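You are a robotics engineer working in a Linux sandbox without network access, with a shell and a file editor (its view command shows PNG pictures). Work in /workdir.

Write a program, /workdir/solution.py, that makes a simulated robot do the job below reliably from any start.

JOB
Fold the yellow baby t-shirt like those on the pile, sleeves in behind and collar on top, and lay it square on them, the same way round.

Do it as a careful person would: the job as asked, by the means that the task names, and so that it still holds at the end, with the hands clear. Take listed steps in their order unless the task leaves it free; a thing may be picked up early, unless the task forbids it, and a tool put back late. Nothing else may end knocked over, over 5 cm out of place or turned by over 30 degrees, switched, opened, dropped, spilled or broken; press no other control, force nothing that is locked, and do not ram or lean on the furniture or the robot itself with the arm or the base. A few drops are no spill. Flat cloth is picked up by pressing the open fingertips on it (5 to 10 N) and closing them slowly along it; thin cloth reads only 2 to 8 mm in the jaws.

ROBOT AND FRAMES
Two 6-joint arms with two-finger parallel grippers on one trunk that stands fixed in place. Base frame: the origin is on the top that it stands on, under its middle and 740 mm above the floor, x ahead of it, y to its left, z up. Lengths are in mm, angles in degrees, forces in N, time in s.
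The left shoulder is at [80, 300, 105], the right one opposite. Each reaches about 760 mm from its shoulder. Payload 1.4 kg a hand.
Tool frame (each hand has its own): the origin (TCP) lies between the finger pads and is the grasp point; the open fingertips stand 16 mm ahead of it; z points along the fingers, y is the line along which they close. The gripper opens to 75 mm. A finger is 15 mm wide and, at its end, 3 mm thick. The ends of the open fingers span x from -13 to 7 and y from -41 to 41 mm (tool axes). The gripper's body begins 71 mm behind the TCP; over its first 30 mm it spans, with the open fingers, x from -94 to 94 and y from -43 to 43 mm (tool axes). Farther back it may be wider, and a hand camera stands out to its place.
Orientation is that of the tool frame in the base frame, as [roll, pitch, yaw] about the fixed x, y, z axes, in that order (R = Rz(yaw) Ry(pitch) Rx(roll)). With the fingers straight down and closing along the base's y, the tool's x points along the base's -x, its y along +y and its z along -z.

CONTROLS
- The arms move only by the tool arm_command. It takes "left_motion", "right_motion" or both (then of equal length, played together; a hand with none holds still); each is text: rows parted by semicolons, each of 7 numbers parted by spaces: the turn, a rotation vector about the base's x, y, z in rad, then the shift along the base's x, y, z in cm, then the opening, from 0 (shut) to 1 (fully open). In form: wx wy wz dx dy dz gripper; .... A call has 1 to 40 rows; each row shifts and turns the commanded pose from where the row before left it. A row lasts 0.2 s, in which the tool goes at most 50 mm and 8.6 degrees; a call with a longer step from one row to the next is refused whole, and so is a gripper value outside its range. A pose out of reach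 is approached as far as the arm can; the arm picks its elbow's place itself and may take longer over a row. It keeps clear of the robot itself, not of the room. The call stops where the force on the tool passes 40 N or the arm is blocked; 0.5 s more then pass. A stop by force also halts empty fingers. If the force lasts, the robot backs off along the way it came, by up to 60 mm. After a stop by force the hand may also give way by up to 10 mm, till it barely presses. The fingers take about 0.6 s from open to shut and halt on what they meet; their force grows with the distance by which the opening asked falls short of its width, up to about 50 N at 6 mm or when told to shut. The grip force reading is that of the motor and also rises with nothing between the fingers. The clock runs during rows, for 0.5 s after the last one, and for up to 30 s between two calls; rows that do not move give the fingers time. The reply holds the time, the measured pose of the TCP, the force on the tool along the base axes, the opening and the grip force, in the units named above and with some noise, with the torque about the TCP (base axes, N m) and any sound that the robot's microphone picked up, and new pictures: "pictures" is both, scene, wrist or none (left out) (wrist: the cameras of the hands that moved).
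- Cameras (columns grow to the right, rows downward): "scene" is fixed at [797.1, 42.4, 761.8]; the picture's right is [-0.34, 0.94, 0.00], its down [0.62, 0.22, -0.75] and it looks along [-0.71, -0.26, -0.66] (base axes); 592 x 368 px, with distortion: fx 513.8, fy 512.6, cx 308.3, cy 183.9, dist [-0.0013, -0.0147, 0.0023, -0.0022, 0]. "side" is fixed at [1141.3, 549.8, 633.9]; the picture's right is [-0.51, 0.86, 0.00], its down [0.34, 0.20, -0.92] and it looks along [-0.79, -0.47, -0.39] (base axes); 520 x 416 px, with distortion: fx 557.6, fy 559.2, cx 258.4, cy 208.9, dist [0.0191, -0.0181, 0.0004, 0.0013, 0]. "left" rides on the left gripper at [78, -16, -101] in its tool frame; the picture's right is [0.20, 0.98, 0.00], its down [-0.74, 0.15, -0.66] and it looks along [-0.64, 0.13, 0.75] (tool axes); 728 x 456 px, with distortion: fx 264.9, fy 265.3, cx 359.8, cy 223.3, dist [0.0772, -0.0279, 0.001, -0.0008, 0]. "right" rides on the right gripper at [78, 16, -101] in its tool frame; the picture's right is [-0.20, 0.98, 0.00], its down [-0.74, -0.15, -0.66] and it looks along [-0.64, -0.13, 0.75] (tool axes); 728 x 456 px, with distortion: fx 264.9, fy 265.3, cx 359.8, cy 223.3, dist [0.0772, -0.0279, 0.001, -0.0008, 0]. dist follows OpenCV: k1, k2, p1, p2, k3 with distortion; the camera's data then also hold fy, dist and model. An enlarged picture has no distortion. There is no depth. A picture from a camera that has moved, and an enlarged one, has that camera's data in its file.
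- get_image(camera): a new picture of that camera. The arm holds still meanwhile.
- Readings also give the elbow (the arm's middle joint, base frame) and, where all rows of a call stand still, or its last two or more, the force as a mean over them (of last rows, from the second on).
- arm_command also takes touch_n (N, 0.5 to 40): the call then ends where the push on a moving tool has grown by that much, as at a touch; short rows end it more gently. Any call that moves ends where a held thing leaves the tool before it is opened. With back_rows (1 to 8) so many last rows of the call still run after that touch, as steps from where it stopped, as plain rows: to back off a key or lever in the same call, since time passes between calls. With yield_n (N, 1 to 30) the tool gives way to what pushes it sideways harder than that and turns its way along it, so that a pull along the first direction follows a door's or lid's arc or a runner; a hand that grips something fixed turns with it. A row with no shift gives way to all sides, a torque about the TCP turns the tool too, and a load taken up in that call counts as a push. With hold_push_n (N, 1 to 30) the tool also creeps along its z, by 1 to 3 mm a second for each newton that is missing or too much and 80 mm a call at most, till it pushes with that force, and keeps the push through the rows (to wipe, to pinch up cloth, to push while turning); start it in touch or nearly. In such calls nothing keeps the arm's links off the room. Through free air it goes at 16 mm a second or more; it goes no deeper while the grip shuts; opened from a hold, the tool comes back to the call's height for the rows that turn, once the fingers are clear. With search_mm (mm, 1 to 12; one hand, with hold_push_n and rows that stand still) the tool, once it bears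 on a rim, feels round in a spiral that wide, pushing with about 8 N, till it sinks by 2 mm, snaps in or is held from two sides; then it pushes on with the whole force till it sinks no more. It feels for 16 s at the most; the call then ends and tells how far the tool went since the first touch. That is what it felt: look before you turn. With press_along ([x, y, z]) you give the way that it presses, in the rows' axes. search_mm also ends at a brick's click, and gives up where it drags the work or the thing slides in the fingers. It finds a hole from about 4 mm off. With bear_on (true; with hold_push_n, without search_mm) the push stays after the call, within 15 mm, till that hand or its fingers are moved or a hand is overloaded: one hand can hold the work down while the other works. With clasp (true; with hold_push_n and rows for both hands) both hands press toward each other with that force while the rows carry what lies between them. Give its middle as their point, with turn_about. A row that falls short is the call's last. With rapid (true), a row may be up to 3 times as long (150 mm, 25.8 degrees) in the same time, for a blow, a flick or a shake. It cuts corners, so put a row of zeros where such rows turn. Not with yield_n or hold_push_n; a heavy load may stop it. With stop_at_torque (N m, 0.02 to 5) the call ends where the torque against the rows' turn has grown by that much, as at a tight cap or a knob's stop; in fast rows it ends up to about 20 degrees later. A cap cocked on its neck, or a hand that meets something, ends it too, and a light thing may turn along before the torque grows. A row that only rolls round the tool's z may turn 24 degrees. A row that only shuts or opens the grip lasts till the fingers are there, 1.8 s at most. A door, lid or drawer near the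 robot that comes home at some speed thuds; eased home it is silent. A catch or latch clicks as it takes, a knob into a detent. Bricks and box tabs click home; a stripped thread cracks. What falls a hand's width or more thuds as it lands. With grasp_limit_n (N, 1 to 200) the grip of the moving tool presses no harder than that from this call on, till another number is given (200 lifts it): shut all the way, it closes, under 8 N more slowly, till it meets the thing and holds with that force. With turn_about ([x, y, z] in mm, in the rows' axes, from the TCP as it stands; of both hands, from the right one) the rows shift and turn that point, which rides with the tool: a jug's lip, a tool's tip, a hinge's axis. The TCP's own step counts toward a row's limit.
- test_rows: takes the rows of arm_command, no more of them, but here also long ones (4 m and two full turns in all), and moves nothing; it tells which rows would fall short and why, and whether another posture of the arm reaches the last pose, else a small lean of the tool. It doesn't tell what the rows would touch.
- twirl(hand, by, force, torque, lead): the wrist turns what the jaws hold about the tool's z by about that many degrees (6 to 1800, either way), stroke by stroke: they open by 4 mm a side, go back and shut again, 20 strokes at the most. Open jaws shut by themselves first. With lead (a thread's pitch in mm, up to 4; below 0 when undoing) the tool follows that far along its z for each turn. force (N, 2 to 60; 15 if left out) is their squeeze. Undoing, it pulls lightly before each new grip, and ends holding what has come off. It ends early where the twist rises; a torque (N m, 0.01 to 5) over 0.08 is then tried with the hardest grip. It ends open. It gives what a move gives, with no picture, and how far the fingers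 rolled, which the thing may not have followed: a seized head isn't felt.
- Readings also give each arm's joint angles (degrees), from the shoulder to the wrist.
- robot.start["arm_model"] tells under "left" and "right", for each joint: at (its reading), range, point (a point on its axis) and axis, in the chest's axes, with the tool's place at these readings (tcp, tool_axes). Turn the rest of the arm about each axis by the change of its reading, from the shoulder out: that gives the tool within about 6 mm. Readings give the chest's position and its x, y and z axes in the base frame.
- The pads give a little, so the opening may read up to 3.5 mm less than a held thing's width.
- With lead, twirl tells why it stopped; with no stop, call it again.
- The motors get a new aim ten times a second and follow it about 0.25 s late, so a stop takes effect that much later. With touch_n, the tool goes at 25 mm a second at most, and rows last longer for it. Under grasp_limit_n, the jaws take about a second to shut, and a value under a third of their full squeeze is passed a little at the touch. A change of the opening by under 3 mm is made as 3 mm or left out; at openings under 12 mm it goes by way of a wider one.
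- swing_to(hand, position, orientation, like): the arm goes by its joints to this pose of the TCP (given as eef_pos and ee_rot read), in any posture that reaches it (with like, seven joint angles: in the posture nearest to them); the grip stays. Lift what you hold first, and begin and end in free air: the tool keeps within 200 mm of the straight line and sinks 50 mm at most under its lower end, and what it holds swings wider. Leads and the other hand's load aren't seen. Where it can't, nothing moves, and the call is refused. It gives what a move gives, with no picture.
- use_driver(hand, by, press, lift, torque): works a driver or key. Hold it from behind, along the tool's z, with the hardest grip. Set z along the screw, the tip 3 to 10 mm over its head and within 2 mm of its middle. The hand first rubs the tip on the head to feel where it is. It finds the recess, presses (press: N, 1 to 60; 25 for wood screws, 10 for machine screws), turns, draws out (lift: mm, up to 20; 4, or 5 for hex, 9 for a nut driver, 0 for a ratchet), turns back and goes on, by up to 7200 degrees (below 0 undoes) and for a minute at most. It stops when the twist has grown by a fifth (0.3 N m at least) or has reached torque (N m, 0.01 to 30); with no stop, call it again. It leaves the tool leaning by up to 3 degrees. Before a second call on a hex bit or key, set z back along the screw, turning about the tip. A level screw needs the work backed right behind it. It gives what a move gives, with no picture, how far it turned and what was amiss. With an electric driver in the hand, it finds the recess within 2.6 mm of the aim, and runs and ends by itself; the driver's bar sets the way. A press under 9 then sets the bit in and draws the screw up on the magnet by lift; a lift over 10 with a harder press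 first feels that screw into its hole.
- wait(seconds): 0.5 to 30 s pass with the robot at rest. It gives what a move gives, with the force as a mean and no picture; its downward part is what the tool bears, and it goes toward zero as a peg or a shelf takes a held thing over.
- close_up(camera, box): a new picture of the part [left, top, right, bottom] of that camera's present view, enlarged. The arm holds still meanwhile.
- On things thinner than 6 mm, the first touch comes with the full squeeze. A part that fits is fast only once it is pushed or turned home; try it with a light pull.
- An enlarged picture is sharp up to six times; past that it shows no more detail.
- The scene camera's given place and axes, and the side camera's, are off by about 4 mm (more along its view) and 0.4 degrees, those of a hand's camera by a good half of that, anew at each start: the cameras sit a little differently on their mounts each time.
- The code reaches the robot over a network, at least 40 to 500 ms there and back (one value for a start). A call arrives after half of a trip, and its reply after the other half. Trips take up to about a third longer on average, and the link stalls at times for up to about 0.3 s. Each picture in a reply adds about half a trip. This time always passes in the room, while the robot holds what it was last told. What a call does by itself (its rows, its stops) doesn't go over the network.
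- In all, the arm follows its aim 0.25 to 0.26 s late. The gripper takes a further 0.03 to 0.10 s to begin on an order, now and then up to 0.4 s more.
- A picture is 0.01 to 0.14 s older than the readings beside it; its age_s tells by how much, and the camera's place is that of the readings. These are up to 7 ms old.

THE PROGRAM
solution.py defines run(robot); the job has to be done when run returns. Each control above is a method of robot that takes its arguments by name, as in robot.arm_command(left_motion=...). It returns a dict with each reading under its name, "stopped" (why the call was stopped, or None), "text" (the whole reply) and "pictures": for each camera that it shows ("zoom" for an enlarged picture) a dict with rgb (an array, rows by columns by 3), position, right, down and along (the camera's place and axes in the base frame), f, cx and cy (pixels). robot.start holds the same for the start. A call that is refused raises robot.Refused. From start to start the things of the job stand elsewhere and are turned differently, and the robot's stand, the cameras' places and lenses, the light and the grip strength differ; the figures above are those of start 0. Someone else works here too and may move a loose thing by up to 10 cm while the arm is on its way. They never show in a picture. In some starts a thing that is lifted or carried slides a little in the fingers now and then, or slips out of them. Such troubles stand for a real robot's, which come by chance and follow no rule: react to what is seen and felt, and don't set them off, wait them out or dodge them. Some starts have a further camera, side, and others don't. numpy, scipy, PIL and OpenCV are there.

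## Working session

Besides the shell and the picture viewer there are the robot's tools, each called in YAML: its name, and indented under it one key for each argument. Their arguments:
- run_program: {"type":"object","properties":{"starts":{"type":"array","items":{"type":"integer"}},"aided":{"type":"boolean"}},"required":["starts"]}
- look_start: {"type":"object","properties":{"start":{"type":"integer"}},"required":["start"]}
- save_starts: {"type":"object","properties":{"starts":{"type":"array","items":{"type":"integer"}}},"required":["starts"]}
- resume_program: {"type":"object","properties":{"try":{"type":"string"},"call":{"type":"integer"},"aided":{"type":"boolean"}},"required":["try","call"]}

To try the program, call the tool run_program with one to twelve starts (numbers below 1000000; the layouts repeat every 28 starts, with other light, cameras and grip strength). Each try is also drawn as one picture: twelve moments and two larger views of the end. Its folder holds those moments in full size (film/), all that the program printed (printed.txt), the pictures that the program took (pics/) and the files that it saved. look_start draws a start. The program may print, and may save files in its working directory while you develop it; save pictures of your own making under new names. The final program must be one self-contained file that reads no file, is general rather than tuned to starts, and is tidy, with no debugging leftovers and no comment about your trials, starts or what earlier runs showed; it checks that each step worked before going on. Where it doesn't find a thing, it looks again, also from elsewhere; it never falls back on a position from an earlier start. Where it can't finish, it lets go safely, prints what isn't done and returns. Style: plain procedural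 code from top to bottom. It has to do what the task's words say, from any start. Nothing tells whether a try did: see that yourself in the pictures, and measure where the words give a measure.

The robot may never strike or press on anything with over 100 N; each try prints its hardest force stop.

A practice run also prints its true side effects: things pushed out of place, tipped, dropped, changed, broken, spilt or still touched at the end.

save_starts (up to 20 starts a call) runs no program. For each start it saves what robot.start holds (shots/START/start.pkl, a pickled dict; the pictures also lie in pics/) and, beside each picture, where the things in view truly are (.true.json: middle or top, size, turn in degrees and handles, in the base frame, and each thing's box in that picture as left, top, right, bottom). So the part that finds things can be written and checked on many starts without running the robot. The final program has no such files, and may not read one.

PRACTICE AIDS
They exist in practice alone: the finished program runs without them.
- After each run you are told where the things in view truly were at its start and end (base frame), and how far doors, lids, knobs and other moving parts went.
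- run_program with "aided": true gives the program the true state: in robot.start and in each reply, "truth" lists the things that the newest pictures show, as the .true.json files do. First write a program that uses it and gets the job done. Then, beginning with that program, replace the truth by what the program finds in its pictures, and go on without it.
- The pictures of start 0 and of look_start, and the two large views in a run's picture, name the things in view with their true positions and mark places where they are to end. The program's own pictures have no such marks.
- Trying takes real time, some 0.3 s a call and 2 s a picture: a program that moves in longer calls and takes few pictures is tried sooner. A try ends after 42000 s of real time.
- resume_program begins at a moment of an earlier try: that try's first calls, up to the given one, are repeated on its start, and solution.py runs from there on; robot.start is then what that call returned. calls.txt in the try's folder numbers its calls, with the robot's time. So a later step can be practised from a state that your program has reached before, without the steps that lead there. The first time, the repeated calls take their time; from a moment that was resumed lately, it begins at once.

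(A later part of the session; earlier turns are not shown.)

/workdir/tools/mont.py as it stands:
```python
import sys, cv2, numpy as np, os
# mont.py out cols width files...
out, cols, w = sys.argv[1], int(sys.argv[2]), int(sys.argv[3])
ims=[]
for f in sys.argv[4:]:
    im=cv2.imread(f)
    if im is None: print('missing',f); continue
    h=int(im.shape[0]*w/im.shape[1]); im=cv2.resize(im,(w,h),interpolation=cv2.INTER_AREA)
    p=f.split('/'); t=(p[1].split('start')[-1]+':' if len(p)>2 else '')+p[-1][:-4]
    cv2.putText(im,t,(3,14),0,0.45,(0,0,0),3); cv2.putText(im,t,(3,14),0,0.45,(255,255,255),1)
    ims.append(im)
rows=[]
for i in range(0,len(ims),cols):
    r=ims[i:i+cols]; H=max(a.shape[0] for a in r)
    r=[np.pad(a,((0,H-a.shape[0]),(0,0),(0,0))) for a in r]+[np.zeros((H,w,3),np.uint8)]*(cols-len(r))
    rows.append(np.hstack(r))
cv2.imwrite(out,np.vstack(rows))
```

run_program:
  starts: [0,1,2,3,4,5,6,7,8,9,10,14]
  aided: true

```text
start 0: the program ran to its end; ended at 154 s after 54 calls; force stops 2, the hardest at 48 N; side effects: none; picture: runs/008_start0/film.png
truly, at the start (base frame, mm): baby t-shirt middle [244.0, -260.0, 28.0], its own corners (two of the hem, then the upper outer ends) [[265.0, -237.0, 1.0], [231.0, -218.0, 1.0], [189.0, -289.0, 1.0], [299.0, -176.0, 24.0]], the middle of its top edge [310.0, -307.0, 8.0], 25% lying open; folded baby t-shirt middle [265.0, 149.0, 30.0], turned 90.0 degrees; folded baby t-shirt middle [269.0, 146.0, 10.0], turned 87.0 degrees
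truly, at the end (base frame, mm): baby t-shirt middle [302.0, -118.0, 6.0], its own corners (two of the hem, then the upper outer ends) [[146.0, -6.0, 11.0], [179.0, -234.0, 18.0], [378.0, -284.0, 2.0], [326.0, 68.0, 4.0]], the middle of its top edge [451.0, -98.0, 3.0], 84% lying open
{'force': 0, 'across': 0, 'shake': 0} open 0.84 real 4639

start 1: the program ran to its end; ended at 183 s after 54 calls; force stops 0; side effects: none; picture: runs/008_start1/film.png
truly, at the start (base frame, mm): baby t-shirt middle [275.0, -188.0, 28.0], its own corners (two of the hem, then the upper outer ends) [[289.0, -161.0, 1.0], [252.0, -150.0, 1.0], [228.0, -229.0, 1.0], [308.0, -94.0, 24.0]], the middle of its top edge [350.0, -219.0, 8.0], 25% lying open; folded baby t-shirt middle [275.0, 183.0, 30.0], turned 97.0 degrees; folded baby t-shirt middle [278.0, 181.0, 10.0], turned 94.0 degrees
truly, at the end (base frame, mm): baby t-shirt middle [214.0, -107.0, 12.0], its own corners (two of the hem, then the upper outer ends) [[208.0, 75.0, 2.0], [187.0, -68.0, 29.0], [194.0, -334.0, 17.0], [196.0, 63.0, 18.0]], the middle of its top edge [268.0, -135.0, 2.0], 35% lying open
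{'force': 1, 'across': 0, 'shake': 0} open 0.35 real 5527

start 2: the program ran to its end; ended at 170 s after 54 calls; force stops 0; side effects: wr tee is still touched; picture: runs/008_start2/film.png
truly, at the start (base frame, mm): baby t-shirt middle [227.0, -150.0, 28.0], its own corners (two of the hem, then the upper outer ends) [[257.0, -142.0, 1.0], [240.0, -108.0, 1.0], [166.0, -145.0, 1.0], [319.0, -110.0, 24.0]], the middle of its top edge [257.0, -226.0, 8.0], 25% lying open; folded baby t-shirt middle [259.0, 213.0, 30.0], turned 91.0 degrees; folded baby t-shirt middle [262.0, 211.0, 10.0], turned 88.0 degrees
truly, at the end (base frame, mm): baby t-shirt middle [287.0, -102.0, 9.0], its own corners (two of the hem, then the upper outer ends) [[196.0, -31.0, 86.0], [136.0, -233.0, 14.0], [397.0, -227.0, 15.0], [374.0, 53.0, 6.0]], the middle of its top edge [437.0, -87.0, 2.0], 79% lying open; folded baby t-shirt middle [259.0, 213.0, 30.0], turned 91.0 degrees; folded baby t-shirt middle [262.0, 211.0, 10.0], turned 88.0 degrees; shallow wash basket middle [-41.0, -569.0, 28.0], turned 98.0 degrees
{'force': 0, 'across': 1, 'shake': 0} open 0.79 real 5266

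start 3: the program ran to its end; ended at 151 s after 54 calls; force stops 0; side effects: none; picture: runs/008_start3/film.png
truly, at the start (base frame, mm): baby t-shirt middle [311.0, -202.0, 28.0], its own corners (two of the hem, then the upper outer ends) [[334.0, -182.0, 1.0], [304.0, -158.0, 1.0], [252.0, -223.0, 1.0], [377.0, -127.0, 24.0]], the middle of its top edge [369.0, -258.0, 8.0], 25% lying open; folded baby t-shirt middle [320.0, 184.0, 30.0], turned 92.0 degrees; folded baby t-shirt middle [323.0, 181.0, 10.0], turned 89.0 degrees
truly, at the end (base frame, mm): baby t-shirt middle [233.0, -193.0, 11.0], its own corners (two of the hem, then the upper outer ends) [[186.0, 18.0, 12.0], [290.0, -183.0, 2.0], [196.0, -259.0, 28.0], [389.0, -130.0, 8.0]], the middle of its top edge [282.0, -311.0, 7.0], 47% lying open
{'force': 1, 'across': 1, 'shake': 0} open 0.47 real 4802

start 4: the program ran to its end; ended at 134 s after 59 calls; force stops 1, the hardest at 50 N; side effects: wr tee is still touched; picture: runs/008_start4/film.png
truly, at the start (base frame, mm): baby t-shirt middle [229.0, -179.0, 28.0], its own corners (two of the hem, then the upper outer ends) [[258.0, -170.0, 1.0], [240.0, -137.0, 1.0], [167.0, -174.0, 1.0], [320.0, -138.0, 24.0]], the middle of its top edge [259.0, -254.0, 8.0], 25% lying open; folded baby t-shirt middle [232.0, 225.0, 30.0], turned 95.0 degrees; folded baby t-shirt middle [236.0, 223.0, 10.0], turned 93.0 degrees
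truly, at the end (base frame, mm): baby t-shirt middle [316.0, -150.0, 5.0], its own corners (two of the hem, then the upper outer ends) [[158.0, -13.0, 19.0], [193.0, -250.0, 5.0], [397.0, -321.0, 10.0], [404.0, 46.0, 7.0]], the middle of its top edge [467.0, -158.0, 2.0], 87% lying open; folded baby t-shirt middle [236.0, 223.0, 10.0], turned 93.0 degrees; folded baby t-shirt middle [232.0, 225.0, 30.0], turned 95.0 degrees; shallow wash basket middle [-7.0, -578.0, 28.0], turned 102.0 degrees
{'force': 0, 'across': 0, 'shake': 1} open 0.87 real 4363

start 5: the program ran to its end; ended at 174 s after 59 calls; force stops 0; side effects: none; picture: runs/008_start5/film.png
truly, at the start (base frame, mm): baby t-shirt middle [190.0, -110.0, 28.0], its own corners (two of the hem, then the upper outer ends) [[212.0, -88.0, 1.0], [180.0, -67.0, 1.0], [134.0, -135.0, 1.0], [250.0, -30.0, 24.0]], the middle of its top edge [253.0, -161.0, 8.0], 25% lying open; folded baby t-shirt middle [239.0, 199.0, 30.0], turned 91.0 degrees; folded baby t-shirt middle [242.0, 196.0, 10.0], turned 89.0 degrees
truly, at the end (base frame, mm): baby t-shirt middle [252.0, -134.0, 6.0], its own corners (two of the hem, then the upper outer ends) [[389.0, 14.0, 2.0], [419.0, -226.0, 2.0], [198.0, -343.0, 15.0], [190.0, 55.0, 5.0]], the middle of its top edge [248.0, -140.0, 6.0], 71% lying open
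{'force': 1, 'across': 0, 'shake': 1} open 0.71 real 4745

start 6: the program ran to its end; ended at 142 s after 59 calls; force stops 0; side effects: none; picture: runs/008_start6/film.png
truly, at the start (base frame, mm): baby t-shirt middle [324.0, -192.0, 28.0], its own corners (two of the hem, then the upper outer ends) [[347.0, -171.0, 1.0], [314.0, -150.0, 1.0], [268.0, -218.0, 1.0], [384.0, -113.0, 24.0]], the middle of its top edge [387.0, -243.0, 8.0], 25% lying open; folded baby t-shirt middle [275.0, 166.0, 30.0], turned 95.0 degrees; folded baby t-shirt middle [279.0, 164.0, 10.0], turned 92.0 degrees
truly, at the end (base frame, mm): baby t-shirt middle [296.0, -89.0, 6.0], its own corners (two of the hem, then the upper outer ends) [[160.0, 10.0, 28.0], [186.0, -232.0, 22.0], [431.0, -230.0, 16.0], [317.0, 3.0, 1.0]], the middle of its top edge [439.0, -55.0, 2.0], 78% lying open
{'force': 0, 'across': 1, 'shake': 1} open 0.78 real 3755

start 7: the program ran to its end; ended at 166 s after 59 calls; force stops 0; side effects: none; picture: runs/008_start7/film.png
truly, at the start (base frame, mm): baby t-shirt middle [222.0, -182.0, 28.0], its own corners (two of the hem, then the upper outer ends) [[193.0, -193.0, 1.0], [214.0, -225.0, 1.0], [284.0, -182.0, 1.0], [135.0, -231.0, 24.0]], the middle of its top edge [185.0, -110.0, 8.0], 25% lying open; shallow wash basket middle [421.0, 227.0, 28.0], turned -82.0 degrees; folded baby t-shirt middle [125.0, -557.0, 30.0], turned -89.0 degrees; folded baby t-shirt middle [121.0, -555.0, 10.0], turned -91.0 degrees
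truly, at the end (base frame, mm): baby t-shirt middle [306.0, -116.0, 6.0], its own corners (two of the hem, then the upper outer ends) [[173.0, -212.0, 11.0], [136.0, -21.0, 18.0], [394.0, -6.0, 1.0], [362.0, -226.0, 7.0]], the middle of its top edge [458.0, -113.0, 2.0], 77% lying open
{'force': 1, 'across': 1, 'shake': 1} open 0.77 real 5120

start 8: the program ran to its end; ended at 143 s after 54 calls; force stops 1, the hardest at 44 N; side effects: none; picture: runs/008_start8/film.png
truly, at the start (base frame, mm): baby t-shirt middle [229.0, -202.0, 28.0], its own corners (two of the hem, then the upper outer ends) [[256.0, -187.0, 1.0], [230.0, -158.0, 1.0], [168.0, -213.0, 1.0], [307.0, -140.0, 24.0]], the middle of its top edge [277.0, -267.0, 8.0], 25% lying open; folded baby t-shirt middle [270.0, 173.0, 30.0], turned 87.0 degrees; folded baby t-shirt middle [273.0, 170.0, 10.0], turned 85.0 degrees
truly, at the end (base frame, mm): baby t-shirt middle [234.0, -157.0, 12.0], its own corners (two of the hem, then the upper outer ends) [[223.0, 23.0, 7.0], [348.0, -97.0, 2.0], [228.0, -267.0, 15.0], [321.0, -124.0, 7.0]], the middle of its top edge [234.0, -291.0, 27.0], 43% lying open
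{'force': 0, 'across': 0, 'shake': 0} open 0.43 real 5289

start 9: the program ran to its end; ended at 142 s after 54 calls; force stops 0; side effects: none; picture: runs/008_start9/film.png
truly, at the start (base frame, mm): baby t-shirt middle [275.0, -191.0, 28.0], its own corners (two of the hem, then the upper outer ends) [[300.0, -172.0, 1.0], [271.0, -147.0, 1.0], [216.0, -209.0, 1.0], [345.0, -119.0, 24.0]], the middle of its top edge [332.0, -249.0, 8.0], 25% lying open; folded baby t-shirt middle [288.0, 192.0, 30.0], turned 90.0 degrees; folded baby t-shirt middle [292.0, 189.0, 10.0], turned 87.0 degrees
truly, at the end (base frame, mm): baby t-shirt middle [326.0, -108.0, 5.0], its own corners (two of the hem, then the upper outer ends) [[197.0, 4.0, 9.0], [207.0, -237.0, 16.0], [420.0, -288.0, 2.0], [418.0, 56.0, 4.0]], the middle of its top edge [477.0, -82.0, 2.0], 82% lying open
{'force': 1, 'across': 0, 'shake': 0} open 0.82 real 4108

start 10: the program ran to its end; ended at 174 s after 54 calls; force stops 0; side effects: none; picture: runs/008_start10/film.png
truly, at the start (base frame, mm): baby t-shirt middle [198.0, -125.0, 28.0], its own corners (two of the hem, then the upper outer ends) [[227.0, -113.0, 1.0], [205.0, -81.0, 1.0], [137.0, -127.0, 1.0], [284.0, -73.0, 24.0]], the middle of its top edge [238.0, -196.0, 8.0], 25% lying open; folded baby t-shirt middle [223.0, 217.0, 30.0], turned 90.0 degrees; folded baby t-shirt middle [226.0, 215.0, 10.0], turned 88.0 degrees
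truly, at the end (base frame, mm): baby t-shirt middle [387.0, -323.0, -33.0], its own corners (two of the hem, then the upper outer ends) [[353.0, -333.0, 2.0], [208.0, -330.0, 12.0], [374.0, -375.0, 1.0], [429.0, -202.0, -169.0]], the middle of its top edge [445.0, -399.0, -127.0], 40% lying open
{'force': 0, 'across': 1, 'shake': 0} open 0.4 real 4625

start 14: the program ran to its end; ended at 139 s after 54 calls; force stops 1, the hardest at 45 N; side effects: none; picture: runs/008_start14/film.png
truly, at the start (base frame, mm): baby t-shirt middle [211.0, -153.0, 28.0], its own corners (two of the hem, then the upper outer ends) [[189.0, -175.0, 1.0], [222.0, -195.0, 1.0], [266.0, -125.0, 1.0], [153.0, -235.0, 24.0]], the middle of its top edge [146.0, -104.0, 8.0], 25% lying open; shallow wash basket middle [395.0, 307.0, 28.0], turned -76.0 degrees; folded baby t-shirt middle [186.0, -504.0, 30.0], turned -82.0 degrees; folded baby t-shirt middle [182.0, -502.0, 10.0], turned -85.0 degrees
truly, at the end (base frame, mm): baby t-shirt middle [252.0, -135.0, 8.0], its own corners (two of the hem, then the upper outer ends) [[190.0, 63.0, 5.0], [276.0, -70.0, 8.0], [175.0, -254.0, 1.0], [393.0, -22.0, 9.0]], the middle of its top edge [341.0, -234.0, 2.0], 60% lying open; folded baby t-shirt middle [186.0, -504.0, 30.0], turned -82.0 degrees
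{'force': 1, 'across': 1, 'shake': 0} open 0.6 real 4172
```

```bash
cd /workdir; ls runs/008_start0; cat runs/008_start0/log.txt | cut -c1-260
```

```text
calls.txt
film
film.png
log.txt
pics
printed.txt
replies.txt
solution.py
top01_drag.pkl
top01_drag.png
top02_drag.pkl
top02_drag.png
top03_ends.pkl
top03_ends.png
top04_pair.pkl
top04_pair.png
top05_pair.pkl
top05_pair.png
top06_end.pkl
top06_end.png
{'force': 0, 'across': 0, 'shake': 0}
  t2.1 real10 n7 l [455 298 404] err[-3 -2 -4] F[ 0  0 -2] w0.0 | r [ 454 -302  402] err[-5 -2 -5] F[-2  0 -3] w0.0 {'rapid': True}  
  t5.0 real18 n8 l [288 451 196] err[2 0 0] F[2 1 1] w0.0 | r [ 288 -450  196] err[1 1 1] F[ 3 -1  1] w0.0 {'rapid': True}  
  t7.5 real26 n6 l [296 240 189] err[ 1 -3  1] F[-1  1 -1] w0.0 | r [ 296 -244  190] err[ 1 -1  2] F[ 0  0 -1] w0.0 {'rapid': True}  
  t10.2 real34 n7 l [294  86 327] err[-2  2 -5] F[ 1  0 -1] w0.0 | r [296 -84 327] err[-1 -1 -4] F[ 1 -1 -1] w0.0 {'rapid': True}  
  t12.2 real39 n4 l [297  35 510] err[3 1 3] F[ 0  1 -4] w0.0 | r [ 326 -231  422] err[ 0 -2  3] F[ 0  1 -3] w0.0 {'rapid': True}  
{'left': array([ 0.3, -2. ,  2.4, -2.5, -0.4,  2.4]), 'right': array([ 0.1,  4.2, -5. ,  5.3,  0.1,  1.5])} -1.1999999999993776
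  t15.2 real49 n2 l [301  32 502] err[2 1 2] F[-2  1 -4] w0.0 | r [ 317 -229  419] err[-3 -1 -1] F[ 1 -1  3] w0.0 {'rapid': True}  
KEPT 1 drag area 21998 {'top_z': 88.0, 'own_corners': [[265, -237, 1], [231, -218, 1], [189, -289, 1], [299, -176, 24]], 'lies_open': 0.25, 'neck': [310, -307, 8]}
  t18.3 real56 n7 l [326 315 291] err[-2 -3 -2] F[1 0 3] w59.5 | r [ 288 -176  143] err[1 5 1] F[0 0 0] w59.5 {'rapid': True}  
  t19.6 real82 n2 r [ 280 -182   72] err[-6  0 -1] F[2 1 0] w59.5   
  t22.4 real225 n3 r [ 274 -186   29] err[0 0 0] F[0 0 6] w59.5  stopped in row 3 (right hand): the force on the tool passed its limit at 48 N (the readings are from after the stop); the commanded pose is now the measured one 
  t25.6 real421 n4 r [ 271 -188   32] err[-2 -2  2] F[1 1 3] w8.0   
  t28.5 real596 n10 r [286 -18 454] err[ 0 -3  1] F[-2 -1 -4] w7.3 {'rapid': True}  
TRUTH hanging {'centre': [303, -23, 329], 'top_z': 444.0, 'own_corners': [[337, 30, 367], [281, 53, 293], [266, -51, 142], [311, 0, 424]], 'lies_open': 0.14, 'neck': [365, -19, 274]}
  t32.9 real836 n14 r [ 279 -366   31] err[-9  5  6] F[0 2 7] w7.3   
  t34.7 real934 n3 r [ 292 -376   93] err[ 4 -4 -1] F[0 1 0] w45.1   
  t37.9 real963 n11 l [299  33 498] err[ 0  1 -3] F[-1  0 -4] w0.0 | r [ 321 -232  422] err[ 1 -4  1] F[ 0  1 -2] w0.0 {'rapid': True}  
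KEPT 2 drag area 41118 {'top_z': 56.0, 'own_corners': [[267, -276, 42], [144, -293, 22], [243, -107, 2], [278, -345, 35]], 'lies_open': 0.45, 'neck': [377, -217, 15]}
  t41.7 real970 n11 l [326 315 291] err[-1 -3 -2] F[0 0 3] w60.5 | r [ 252 -122  148] err[-2  3  5] F[1 0 1] w59.8 {'rapid': True}  
  t43.0 real975 n2 r [ 242 -134   76] err[-11  -9   3] F[2 0 2] w59.8   
  t44.6 real994 n3 r [ 241 -133   20] err[-11  -8   9] F[ 0 -4 25] w59.5   
  t52.2 real1276 n4 r [ 241 -122   21] err[-11   4  10] F[-2  0 27] w5.2   
  t55.0 real1391 n10 r [286 -19 454] err[-1 -3  0] F[-1  0 -4] w3.1 {'rapid': True}  
TRUTH hanging {'centre': [310, -22, 248], 'top_z': 446.0, 'own_corners': [[282, -80, 77], [350, 35, 207], [293, -2, 428], [298, -29, 85]], 'lies_open': 0.13, 'neck': [376, -13, 273]}
  t59.4 real1558 n14 r [ 281 -368   29] err[-6  3  4] F[0 0 1] w3.1   
  t61.2 real1617 n3 r [ 294 -373   94] err[ 6 -1  0] F[ 0  1 -1] w45.1   
  t64.4 real1625 n11 l [298  34 497] err[-2  3 -3] F[-1  0 -5] w0.0 | r [ 322 -233  422] err[ 2 -4  1] F[ 0  1 -2] w0.0 {'rapid': True}  
KEPT 3 ends area 34530 {'top_z': 37.0, 'own_corners': [[276, -96, 2], [280, -151, 30], [285, -351, 19], [254, -37, 11]], 'lies_open': 0.39, 'neck': [339, -200, 20]}
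  t69.0 real1632 n14 l [256 -50 142] err[-5 -3 -2] F[-1  1  0] w60.2 | r [ 291 -365  145] err[ 1 -1  5] F[-1  0  1] w59.8 {'rapid': True}  
  t70.3 real1636 n2 l [254 -37  71] err[-6 10 -4] F[ 2 -5 -1] w60.2 | r [ 281 -362   73] err[-9  3  2] F[ 2 -1 -1] w59.8   
  t72.2 real1659 n3 l [255 -39  16] err[-5  8  6] F[ 0 -2 18] w60.2 | r [ 276 -361   18] err[-13   3   9] F[-5 -1 32] w59.1   
  t74.3 real1749 n4 l [256 -40  17] err[0 0 0] F[-1  1  4] w30.4 | r [ 293 -361   23] err[0 0 0] F[-3 -1 16] w30.1  stopped in row 2 (left hand): the held thing left the tool; the commanded pose is now the measured one 
  t77.3 real1883 n9 l [378  35 360] err[-1 -2 -2] F[-1  2 -3] w3.8 | r [ 370 -272  370] err[-6 -3 -5] F[-2  0 -3] w3.8 {'rapid': True}  
  t80.4 real2027 n8 l [378  70 362] err[0 0 0] F[-3  1 -4] w3.8 | r [ 372 -304  372] err[0 0 0] F[2 0 4] w3.8 {'touch_n': 6.0} stopped in row 7 (left hand): the force on the tool changed by as much as was asked; the commanded pose now lies on the row's line, a
span 374.5074198018862
TRUTH hanging by two {'centre': [388, -138, 289], 'top_z': 383.0, 'own_corners': [[388, -27, 126], [380, -266, 130], [373, -297, 359], [378, 68, 361]], 'lies_open': 0.22, 'neck': [430, -121, 327]}
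  t84.8 real2236 n13 l [196  68  30] err[3 0 1] F[ 2 -3  0] w3.8 | r [ 222 -305   27] err[25 -3 14] F[-2  1 20] w3.8   
  t86.6 real2323 n3 l [198  64 100] err[ 5 -5  0] F[ 0 -1 -1] w45.1 | r [ 209 -307   83] err[10 -4  0] F[1 0 0] w44.4   
  t90.6 real2346 n15 l [302  33 500] err[ 3  1 -1] F[ 1 -1  4] w0.0 | r [ 323 -233  420] err[ 3 -4 -1] F[-1  0 -3] w0.0 {'rapid': True}  
KEPT 4 pair area 62708 {'top_z': 32.0, 'own_corners': [[428, -17, 11], [437, -256, 2], [232, -305, 32], [183, 52, 13]], 'lies_open': 0.69, 'neck': [277, -127, 6]}
pair (np.float64(2.214213562373095), {'left': array([416. , -27.6]), 'right': array([ 425.1, -245.3])}, {'left': (np.float64(-87.59878176354812), 20.0), 'right': (np.float64(92.40121823645188), 10.0)}, (0, 1))
  t96.2 real2357 n17 l [406 -16 143] err[-5  3  2] F[-4  3 -3] w60.5 | r [ 429 -254  150] err[ 2 -2 -1] F[-3 -2 -2] w60.2 {'rapid': True}  
  t97.4 real2361 n2 l [412 -10  77] err[0 9 5] F[-1  0  0] w60.5 | r [ 424 -260   81] err[-3 -8  0] F[0 1 1] w60.2   
  t99.3 real2379 n3 l [407 -11  16] err[-4  8  8] F[ 2  1 18] w60.5 | r [ 421 -258   20] err[-5 -5  2] F[ 1  0 10] w60.2   
  t107.0 real2692 n4 l [404 -16  16] err[-8  3  8] F[ 1  0 16] w4.9 | r [ 416 -258   19] err[-10  -6   1] F[-3  1 10] w4.5   
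  t109.5 real2792 n8 l [376 -11 355] err[-3  2 -6] F[ 0  0 -2] w4.2 | r [ 375 -224  373] err[-3 -3 -6] F[-1 -1 -2] w4.5 {'rapid': True}  
  t112.3 real2887 n14 l [380  17 363] err[0 0 0] F[-2  1 -4] w4.2 | r [ 382 -254  377] err[0 0 0] F[-1  1 -2] w4.5 {'touch_n': 6.0} stopped in row 6 (left hand): the force on the tool changed by as much as was asked; the commanded pose now lies on the row's li
span 271.40927467254033
TRUTH hanging by two {'centre': [388, -122, 218], 'top_z': 379.0, 'own_corners': [[379, 14, 363], [389, -249, 354], [414, -261, 110], [414, 18, 117]], 'lies_open': 0.13, 'neck': [389, -112, 67]}
  t116.8 real3049 n15 l [196  15  26] err[ 3 -2 -1] F[ 1 -3 -1] w4.2 | r [ 207 -243   23] err[8 4 8] F[-2  2 16] w4.5   
  t119.4 real3124 n3 l [195  18  25] err[0 0 0] F[ 0  0 -1] w45.1 | r [ 224 -240   33] err[0 0 0] F[2 0 5] w44.1   
  t121.1 real3187 n17 l [225 -21  99] err[0 0 0] F[-1 -1 -2] w2.4 | r [ 210 -239   53] err[0 0 0] F[-1  0 -2] w1.8 {'rapid': True}  
KEPT 5 pair area 57047 {'top_z': 99.0, 'own_corners': [[220, -27, 86], [229, -222, 45], [426, -306, 12], [404, 90, 9]], 'lies_open': 0.82, 'neck': [480, -107, -18]}
pair (np.float64(1.6), {'left': array([234.6, -33.6]), 'right': array([ 238.3, -209. ])}, {'left': (np.float64(-88.76780893125445), 10.0), 'right': (np.float64(91.23219106874555), 30.0)}, (0, 1))
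  t123.7 real3291 n3 l [229 -35 129] err[ -3  -7 -16] F[-1  4 -2] w59.8 | r [ 231 -222  113] err[-10  -2 -26] F[ 0 -1 -1] w60.2 {'rapid': True}  
  t125.4 real3300 n4 l [225 -21  57] err[ -7   7 -18] F[ 1 -3  1] w59.8 | r [ 221 -234   42] err[0 0 0] F[0 1 1] w60.2   
  t127.6 real3340 n3 l [225 -20  18] err[0 0 0] F[-2  4 11] w59.8 | r [ 241 -206   24] err[0 0 0] F[ 0 -5 15] w60.2  stopped in row 3 (left hand): the force on the tool passed its limit at 44 N (the readings are from after the stop); the commanded pose is now 
  t135.4 real3821 n4 l [226 -21  18] err[ 1 -2  0] F[ 0 -1 12] w6.3 | r [ 247 -203   25] err[6 3 1] F[ 2 -1 10] w6.3   
  t137.2 real3934 n11 l [229 -34  70] err[0 0 0] F[ 1 -1 -1] w4.5 | r [ 236 -208   66] err[0 0 0] F[ 2  1 -1] w5.9 {'rapid': True}  
  t142.5 real4254 n40 l [273 -24 156] err[0 0 0] F[ 1 -2  1] w4.5 | r [ 278 -225  153] err[0 0 0] F[0 1 2] w5.9 {'touch_n': 6.0} stopped in row 14 (right hand): the force on the tool changed by as much as was asked; the commanded pose now lies on the row's lin
span 201.4447717489381
TRUTH hanging by two {'centre': [326, -123, 62], 'top_z': 165.0, 'own_corners': [[250, 0, 161], [278, -244, 145], [380, -310, 12], [355, 77, 7]], 'lies_open': 0.55, 'neck': [440, -111, 4]}
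  t147.6 real4546 n19 l [202 -21  39] err[0 0 0] F[ 1 -5  0] w4.2 | r [ 219 -213   38] err[0 0 0] F[1 3 0] w5.9   
  t149.3 real4618 n3 l [200 -19 105] err[-2  1 -4] F[ 1 -1 -1] w44.8 | r [ 223 -212  108] err[3 0 0] F[1 0 0] w44.8   
  t153.6 real4640 n17 l [296  41 502] err[-3 10  1] F[2 0 2] w0.0 | r [ 319 -234  421] err[-1 -6  0] F[ 0  2 -3] w0.0 {'rapid': True}  
KEPT 6 end area 80589 {'top_z': 32.0, 'own_corners': [[146, -6, 11], [179, -234, 18], [378, -284, 2], [326, 68, 4]], 'lies_open': 0.84, 'neck': [451, -98, 3]}
```

```bash
cd /workdir; python3 tools/mont.py view/m1.png 6 330 $(for s in 0 1 2 3 4 5; do ls runs/008_start$s/top*.png; done); python3 tools/mont.py view/m2.png 6 330 $(for s in 6 7 8 9 10 14; do ls runs/008_start$s/top*.png; done)
```

```text
(no output)
```

View /workdir/view/m1.png

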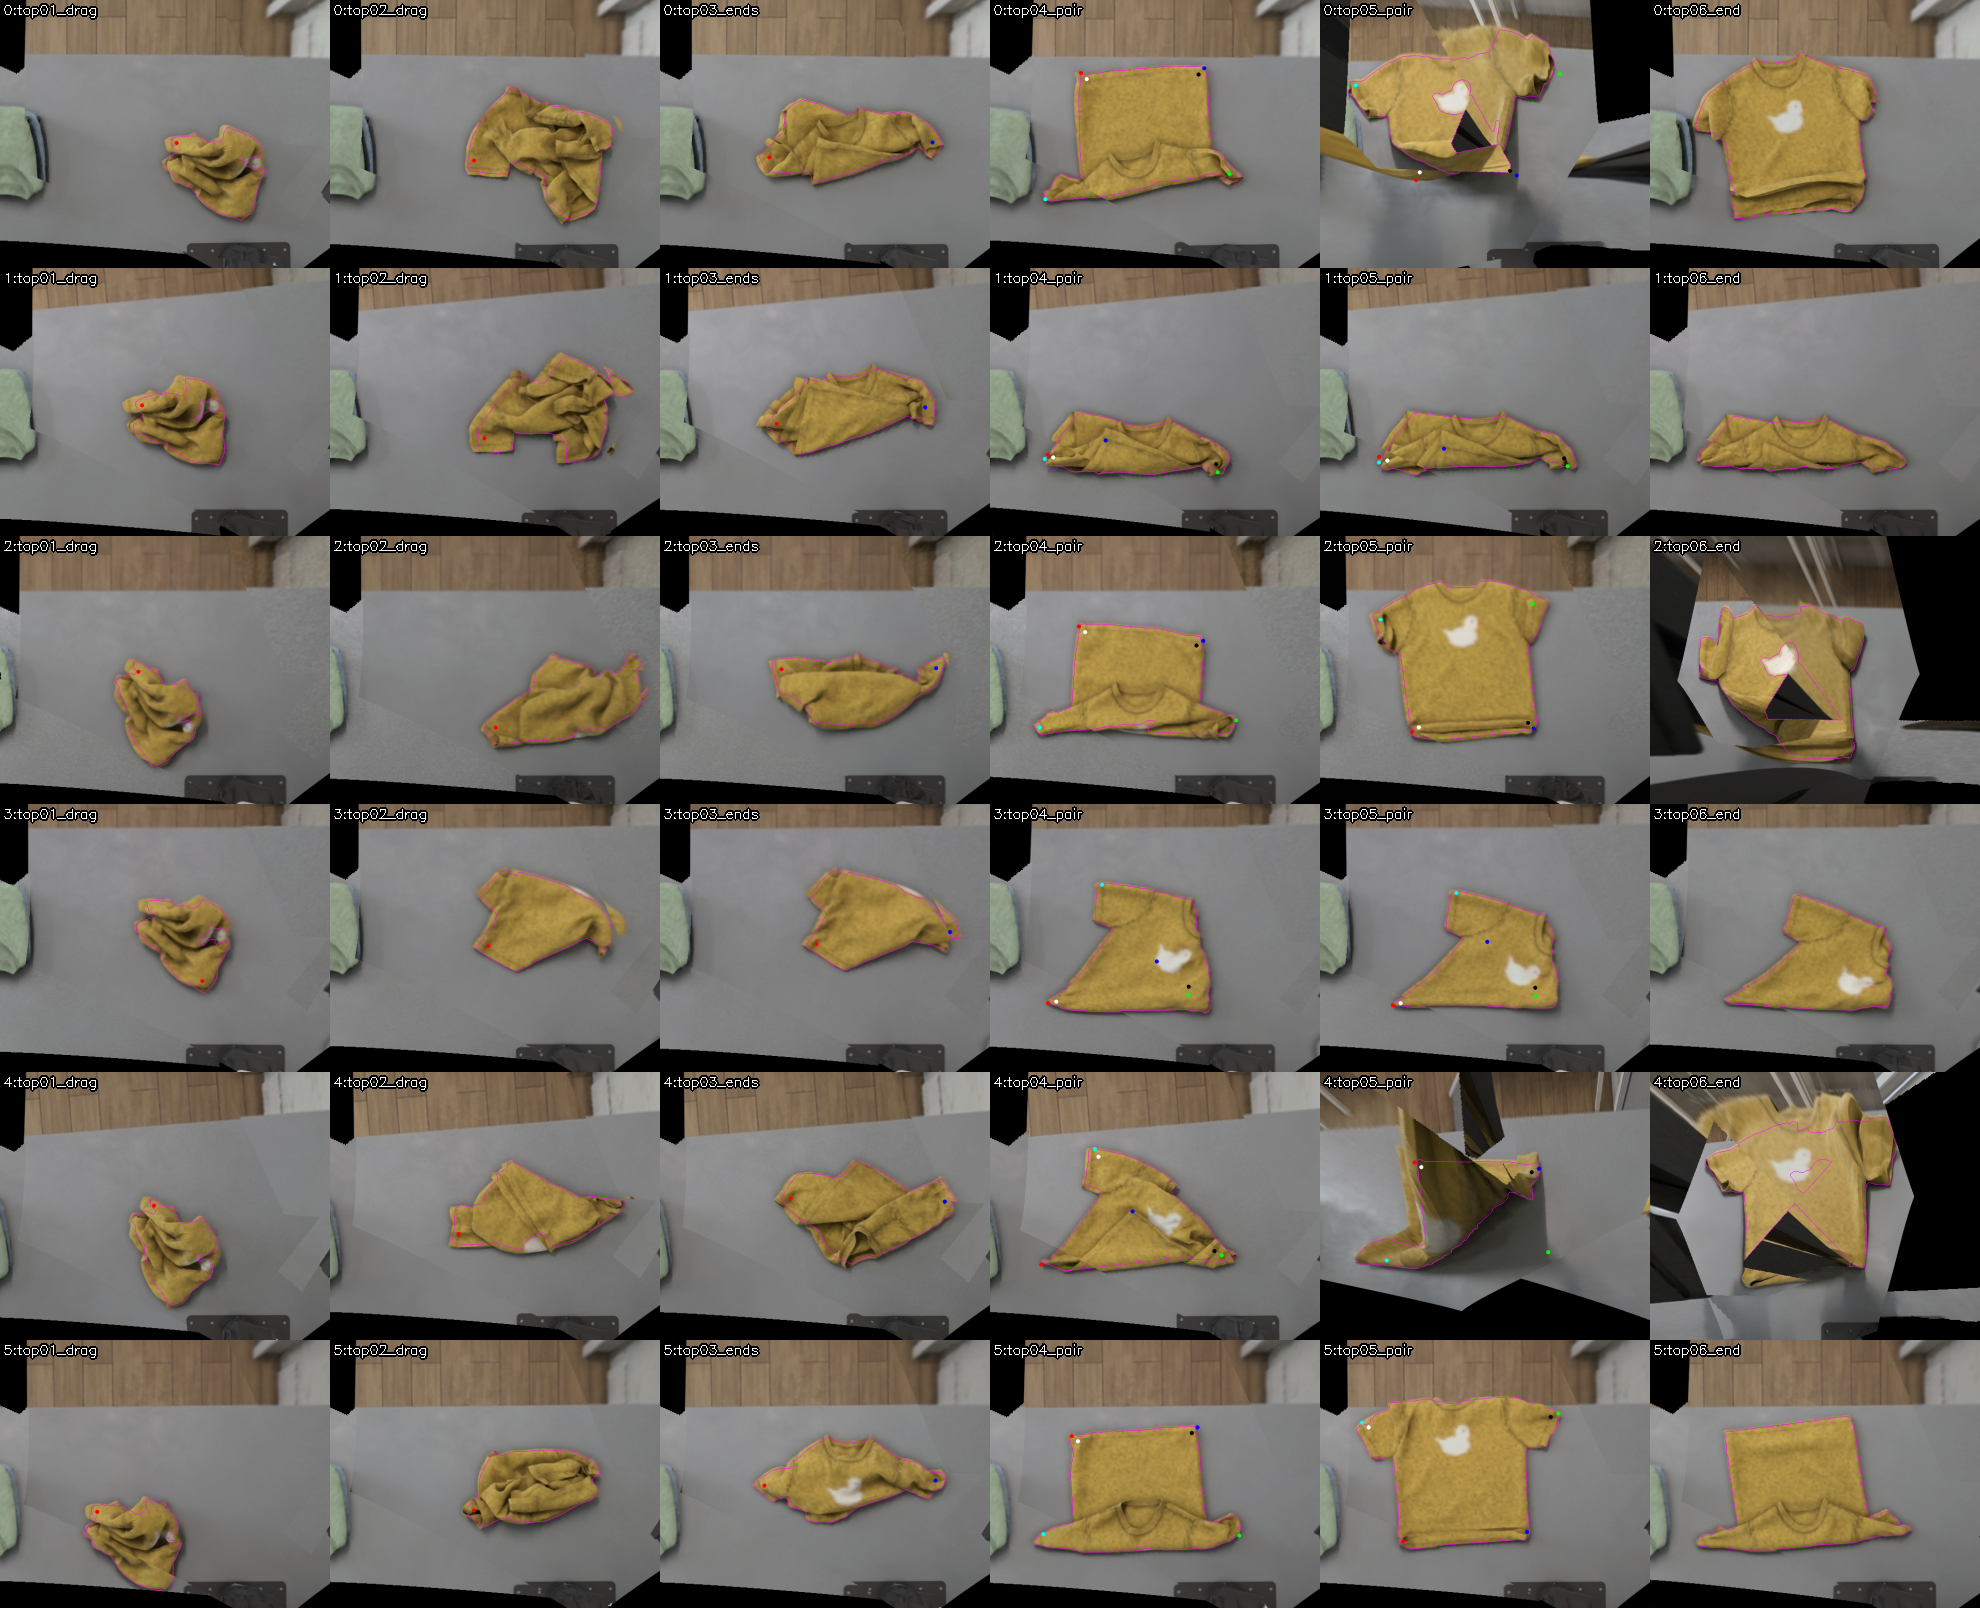

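View /workdir/view/m2.png

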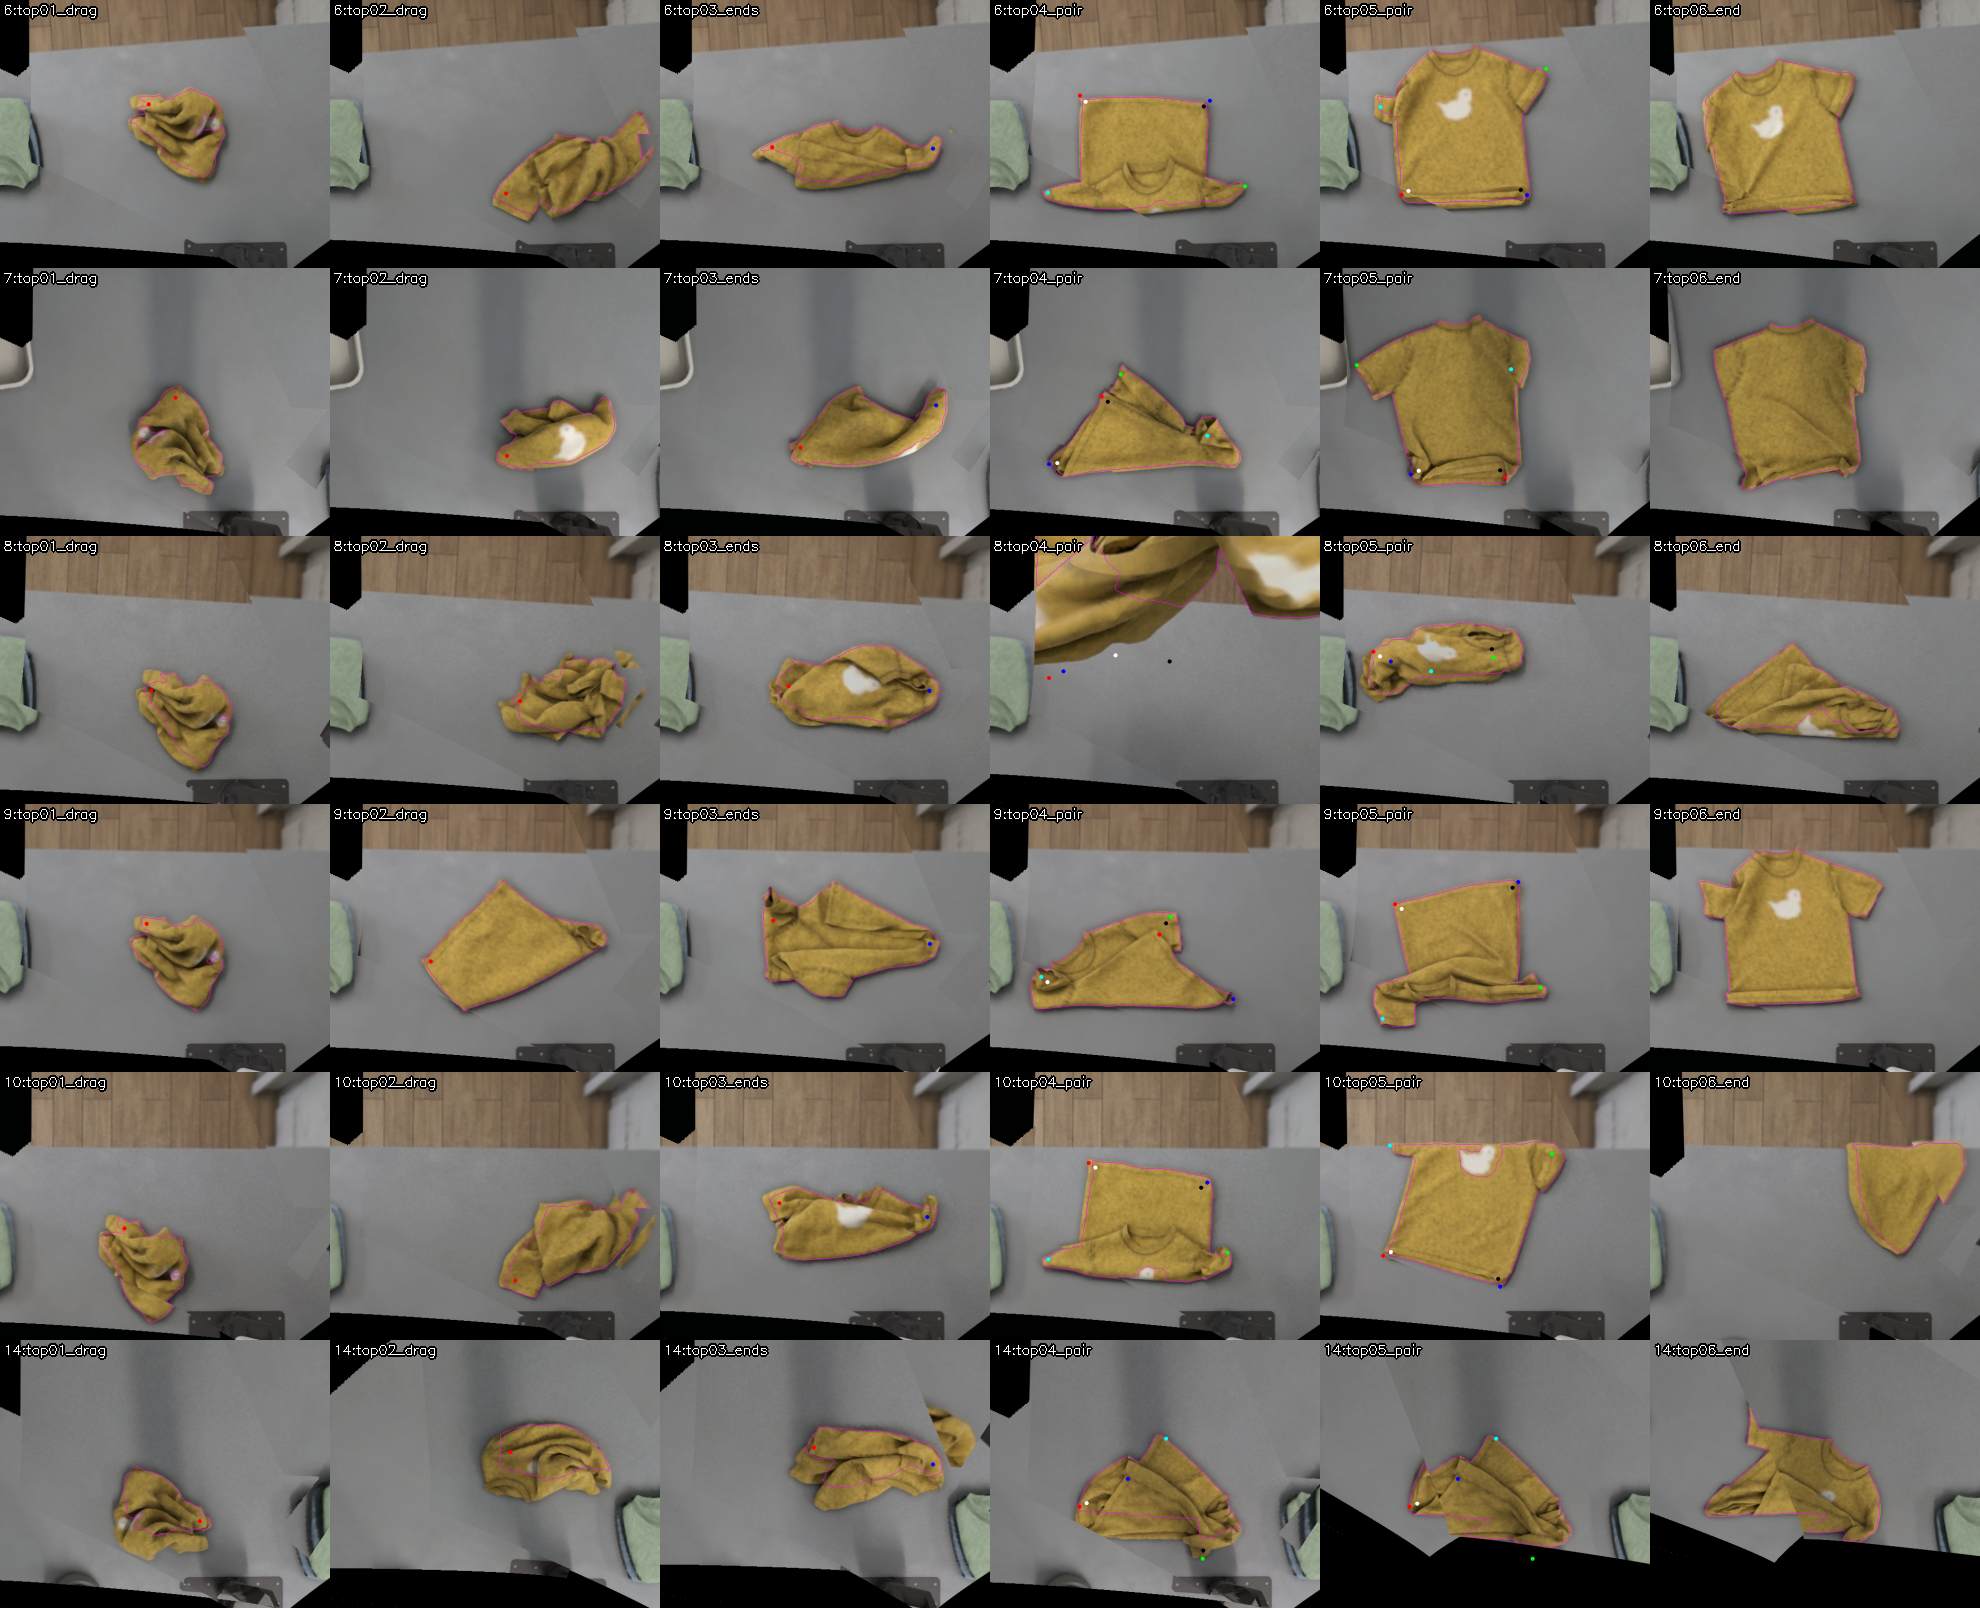

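```bash
cd /workdir; grep -n -A28 "time_s: 119.4\|time_s: 121.1" runs/008_start0/replies.txt | cut -c1-250 | head -80; sed -n 36,48p runs/008_start0/calls.txt | cut -c1-600
```

```text
867:time_s: 119.4
868-left_eef_pos: [194.9, 17.5, 25.2]
869-left_ee_rot: [173.9, 11.4, 91.0]
870-left_wrist_force: [0.5, 0.5, -0.8]
871-left_torque: [-0.06, -0.02, -0.03]
872-left_width: 45.1
873-left_grip_force: 0.0
874-left_joint angles: [68.2, 10.1, 0.0, 116.2, 40.9, 91.7, -20.4]
875-left_elbow: [85.0, 238.0, 364.9]
876-right_eef_pos: [223.6, -240.5, 32.7]
877-right_ee_rot: [-154.9, 8.2, -86.2]
878-right_wrist_force: [2.4, 0.4, 5.0]
879-right_torque: [-0.04, 0.01, -0.01]
880-right_width: 44.1
881-right_grip_force: 0.0
882-right_joint angles: [40.0, -43.1, 0.0, 156.6, 41.4, 98.5, -53.8]
883-right_elbow: [-63.1, -403.0, 298.0]
884-right hand out of reach, approached as far as the arm can: row 1 (row 1: the arm can't take that pose from this posture; short by 0.0 mm and 3.0 degrees)
885-left joints allow a turn about the tool's z of: [100.0, -140.0]
886-right joints allow a turn about the tool's z of: [20.0, -30.0]
887-chest position: [-0.1, 0.0, 105.0]
888-chest axes: [[1.0, 0.0, 0.0], [0.0, 1.0, 0.0], [0.0, 0.0, 1.0]]
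889-stops so far: 1, the hardest at 48 N 
890-
891:time_s: 121.1
892-left_eef_pos: [225.3, -20.7, 98.8]
893-left_ee_rot: [-176.4, 21.4, 122.5]
894-left_wrist_force: [-1.0, -1.0, -1.7]
895-left_torque: [0.06, -0.07, -0.07]
896-left_width: 2.4
897-left_grip_force: 50.7
898-left_joint angles: [61.3, 9.2, 0.0, 100.8, 48.4, 87.8, 3.6]
899-left_elbow: [90.0, 245.1, 365.9]
900-right_eef_pos: [210.5, -239.4, 53.3]
901-right_ee_rot: [-163.8, 20.5, -107.8]
902-right_wrist_force: [-1.2, 0.5, -2.0]
903-right_torque: [-0.04, -0.07, 0.06]
904-right_width: 1.8
905-right_grip_force: 50.0
906-right_joint angles: [30.7, -44.8, 0.0, 150.3, 48.6, 89.2, -38.3]
907-right_elbow: [-83.0, -385.0, 292.0]
908-right hand out of reach, approached as far as the arm can: row 3 (row 3: the arm would meet the robot's body; short by 20.0 mm and 12.0 degrees)
909-left joints allow a turn about the tool's z of: [130.0, -110.0]
910-right joints allow a turn about the tool's z of: [0.0, -60.0]
911-chest position: [-0.1, 0.0, 105.0]
912-chest axes: [[1.0, 0.0, 0.0], [0.0, 1.0, 0.0], [0.0, 0.0, 1.0]]
913-stops so far: 1, the hardest at 48 N 
914-
915-time_s: 123.7
916-left_eef_pos: [228.6, -34.6, 128.8]
917-left_ee_rot: [-179.9, 13.5, 108.9]
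918-left_wrist_force: [-0.6, 4.3, -1.9]
919-left_torque: [-0.07, -0.02, 0.02]
36 97.4 s arm_command
37 99.3 s arm_command
38 107.0 s arm_command
39 109.5 s arm_command
40 112.3 s arm_command
41 112.7 s get_image
42 116.8 s arm_command
43 119.4 s arm_command
44 121.1 s arm_command
45 123.7 s arm_command
46 125.4 s arm_command
47 127.6 s arm_command
48 135.4 s arm_command
```

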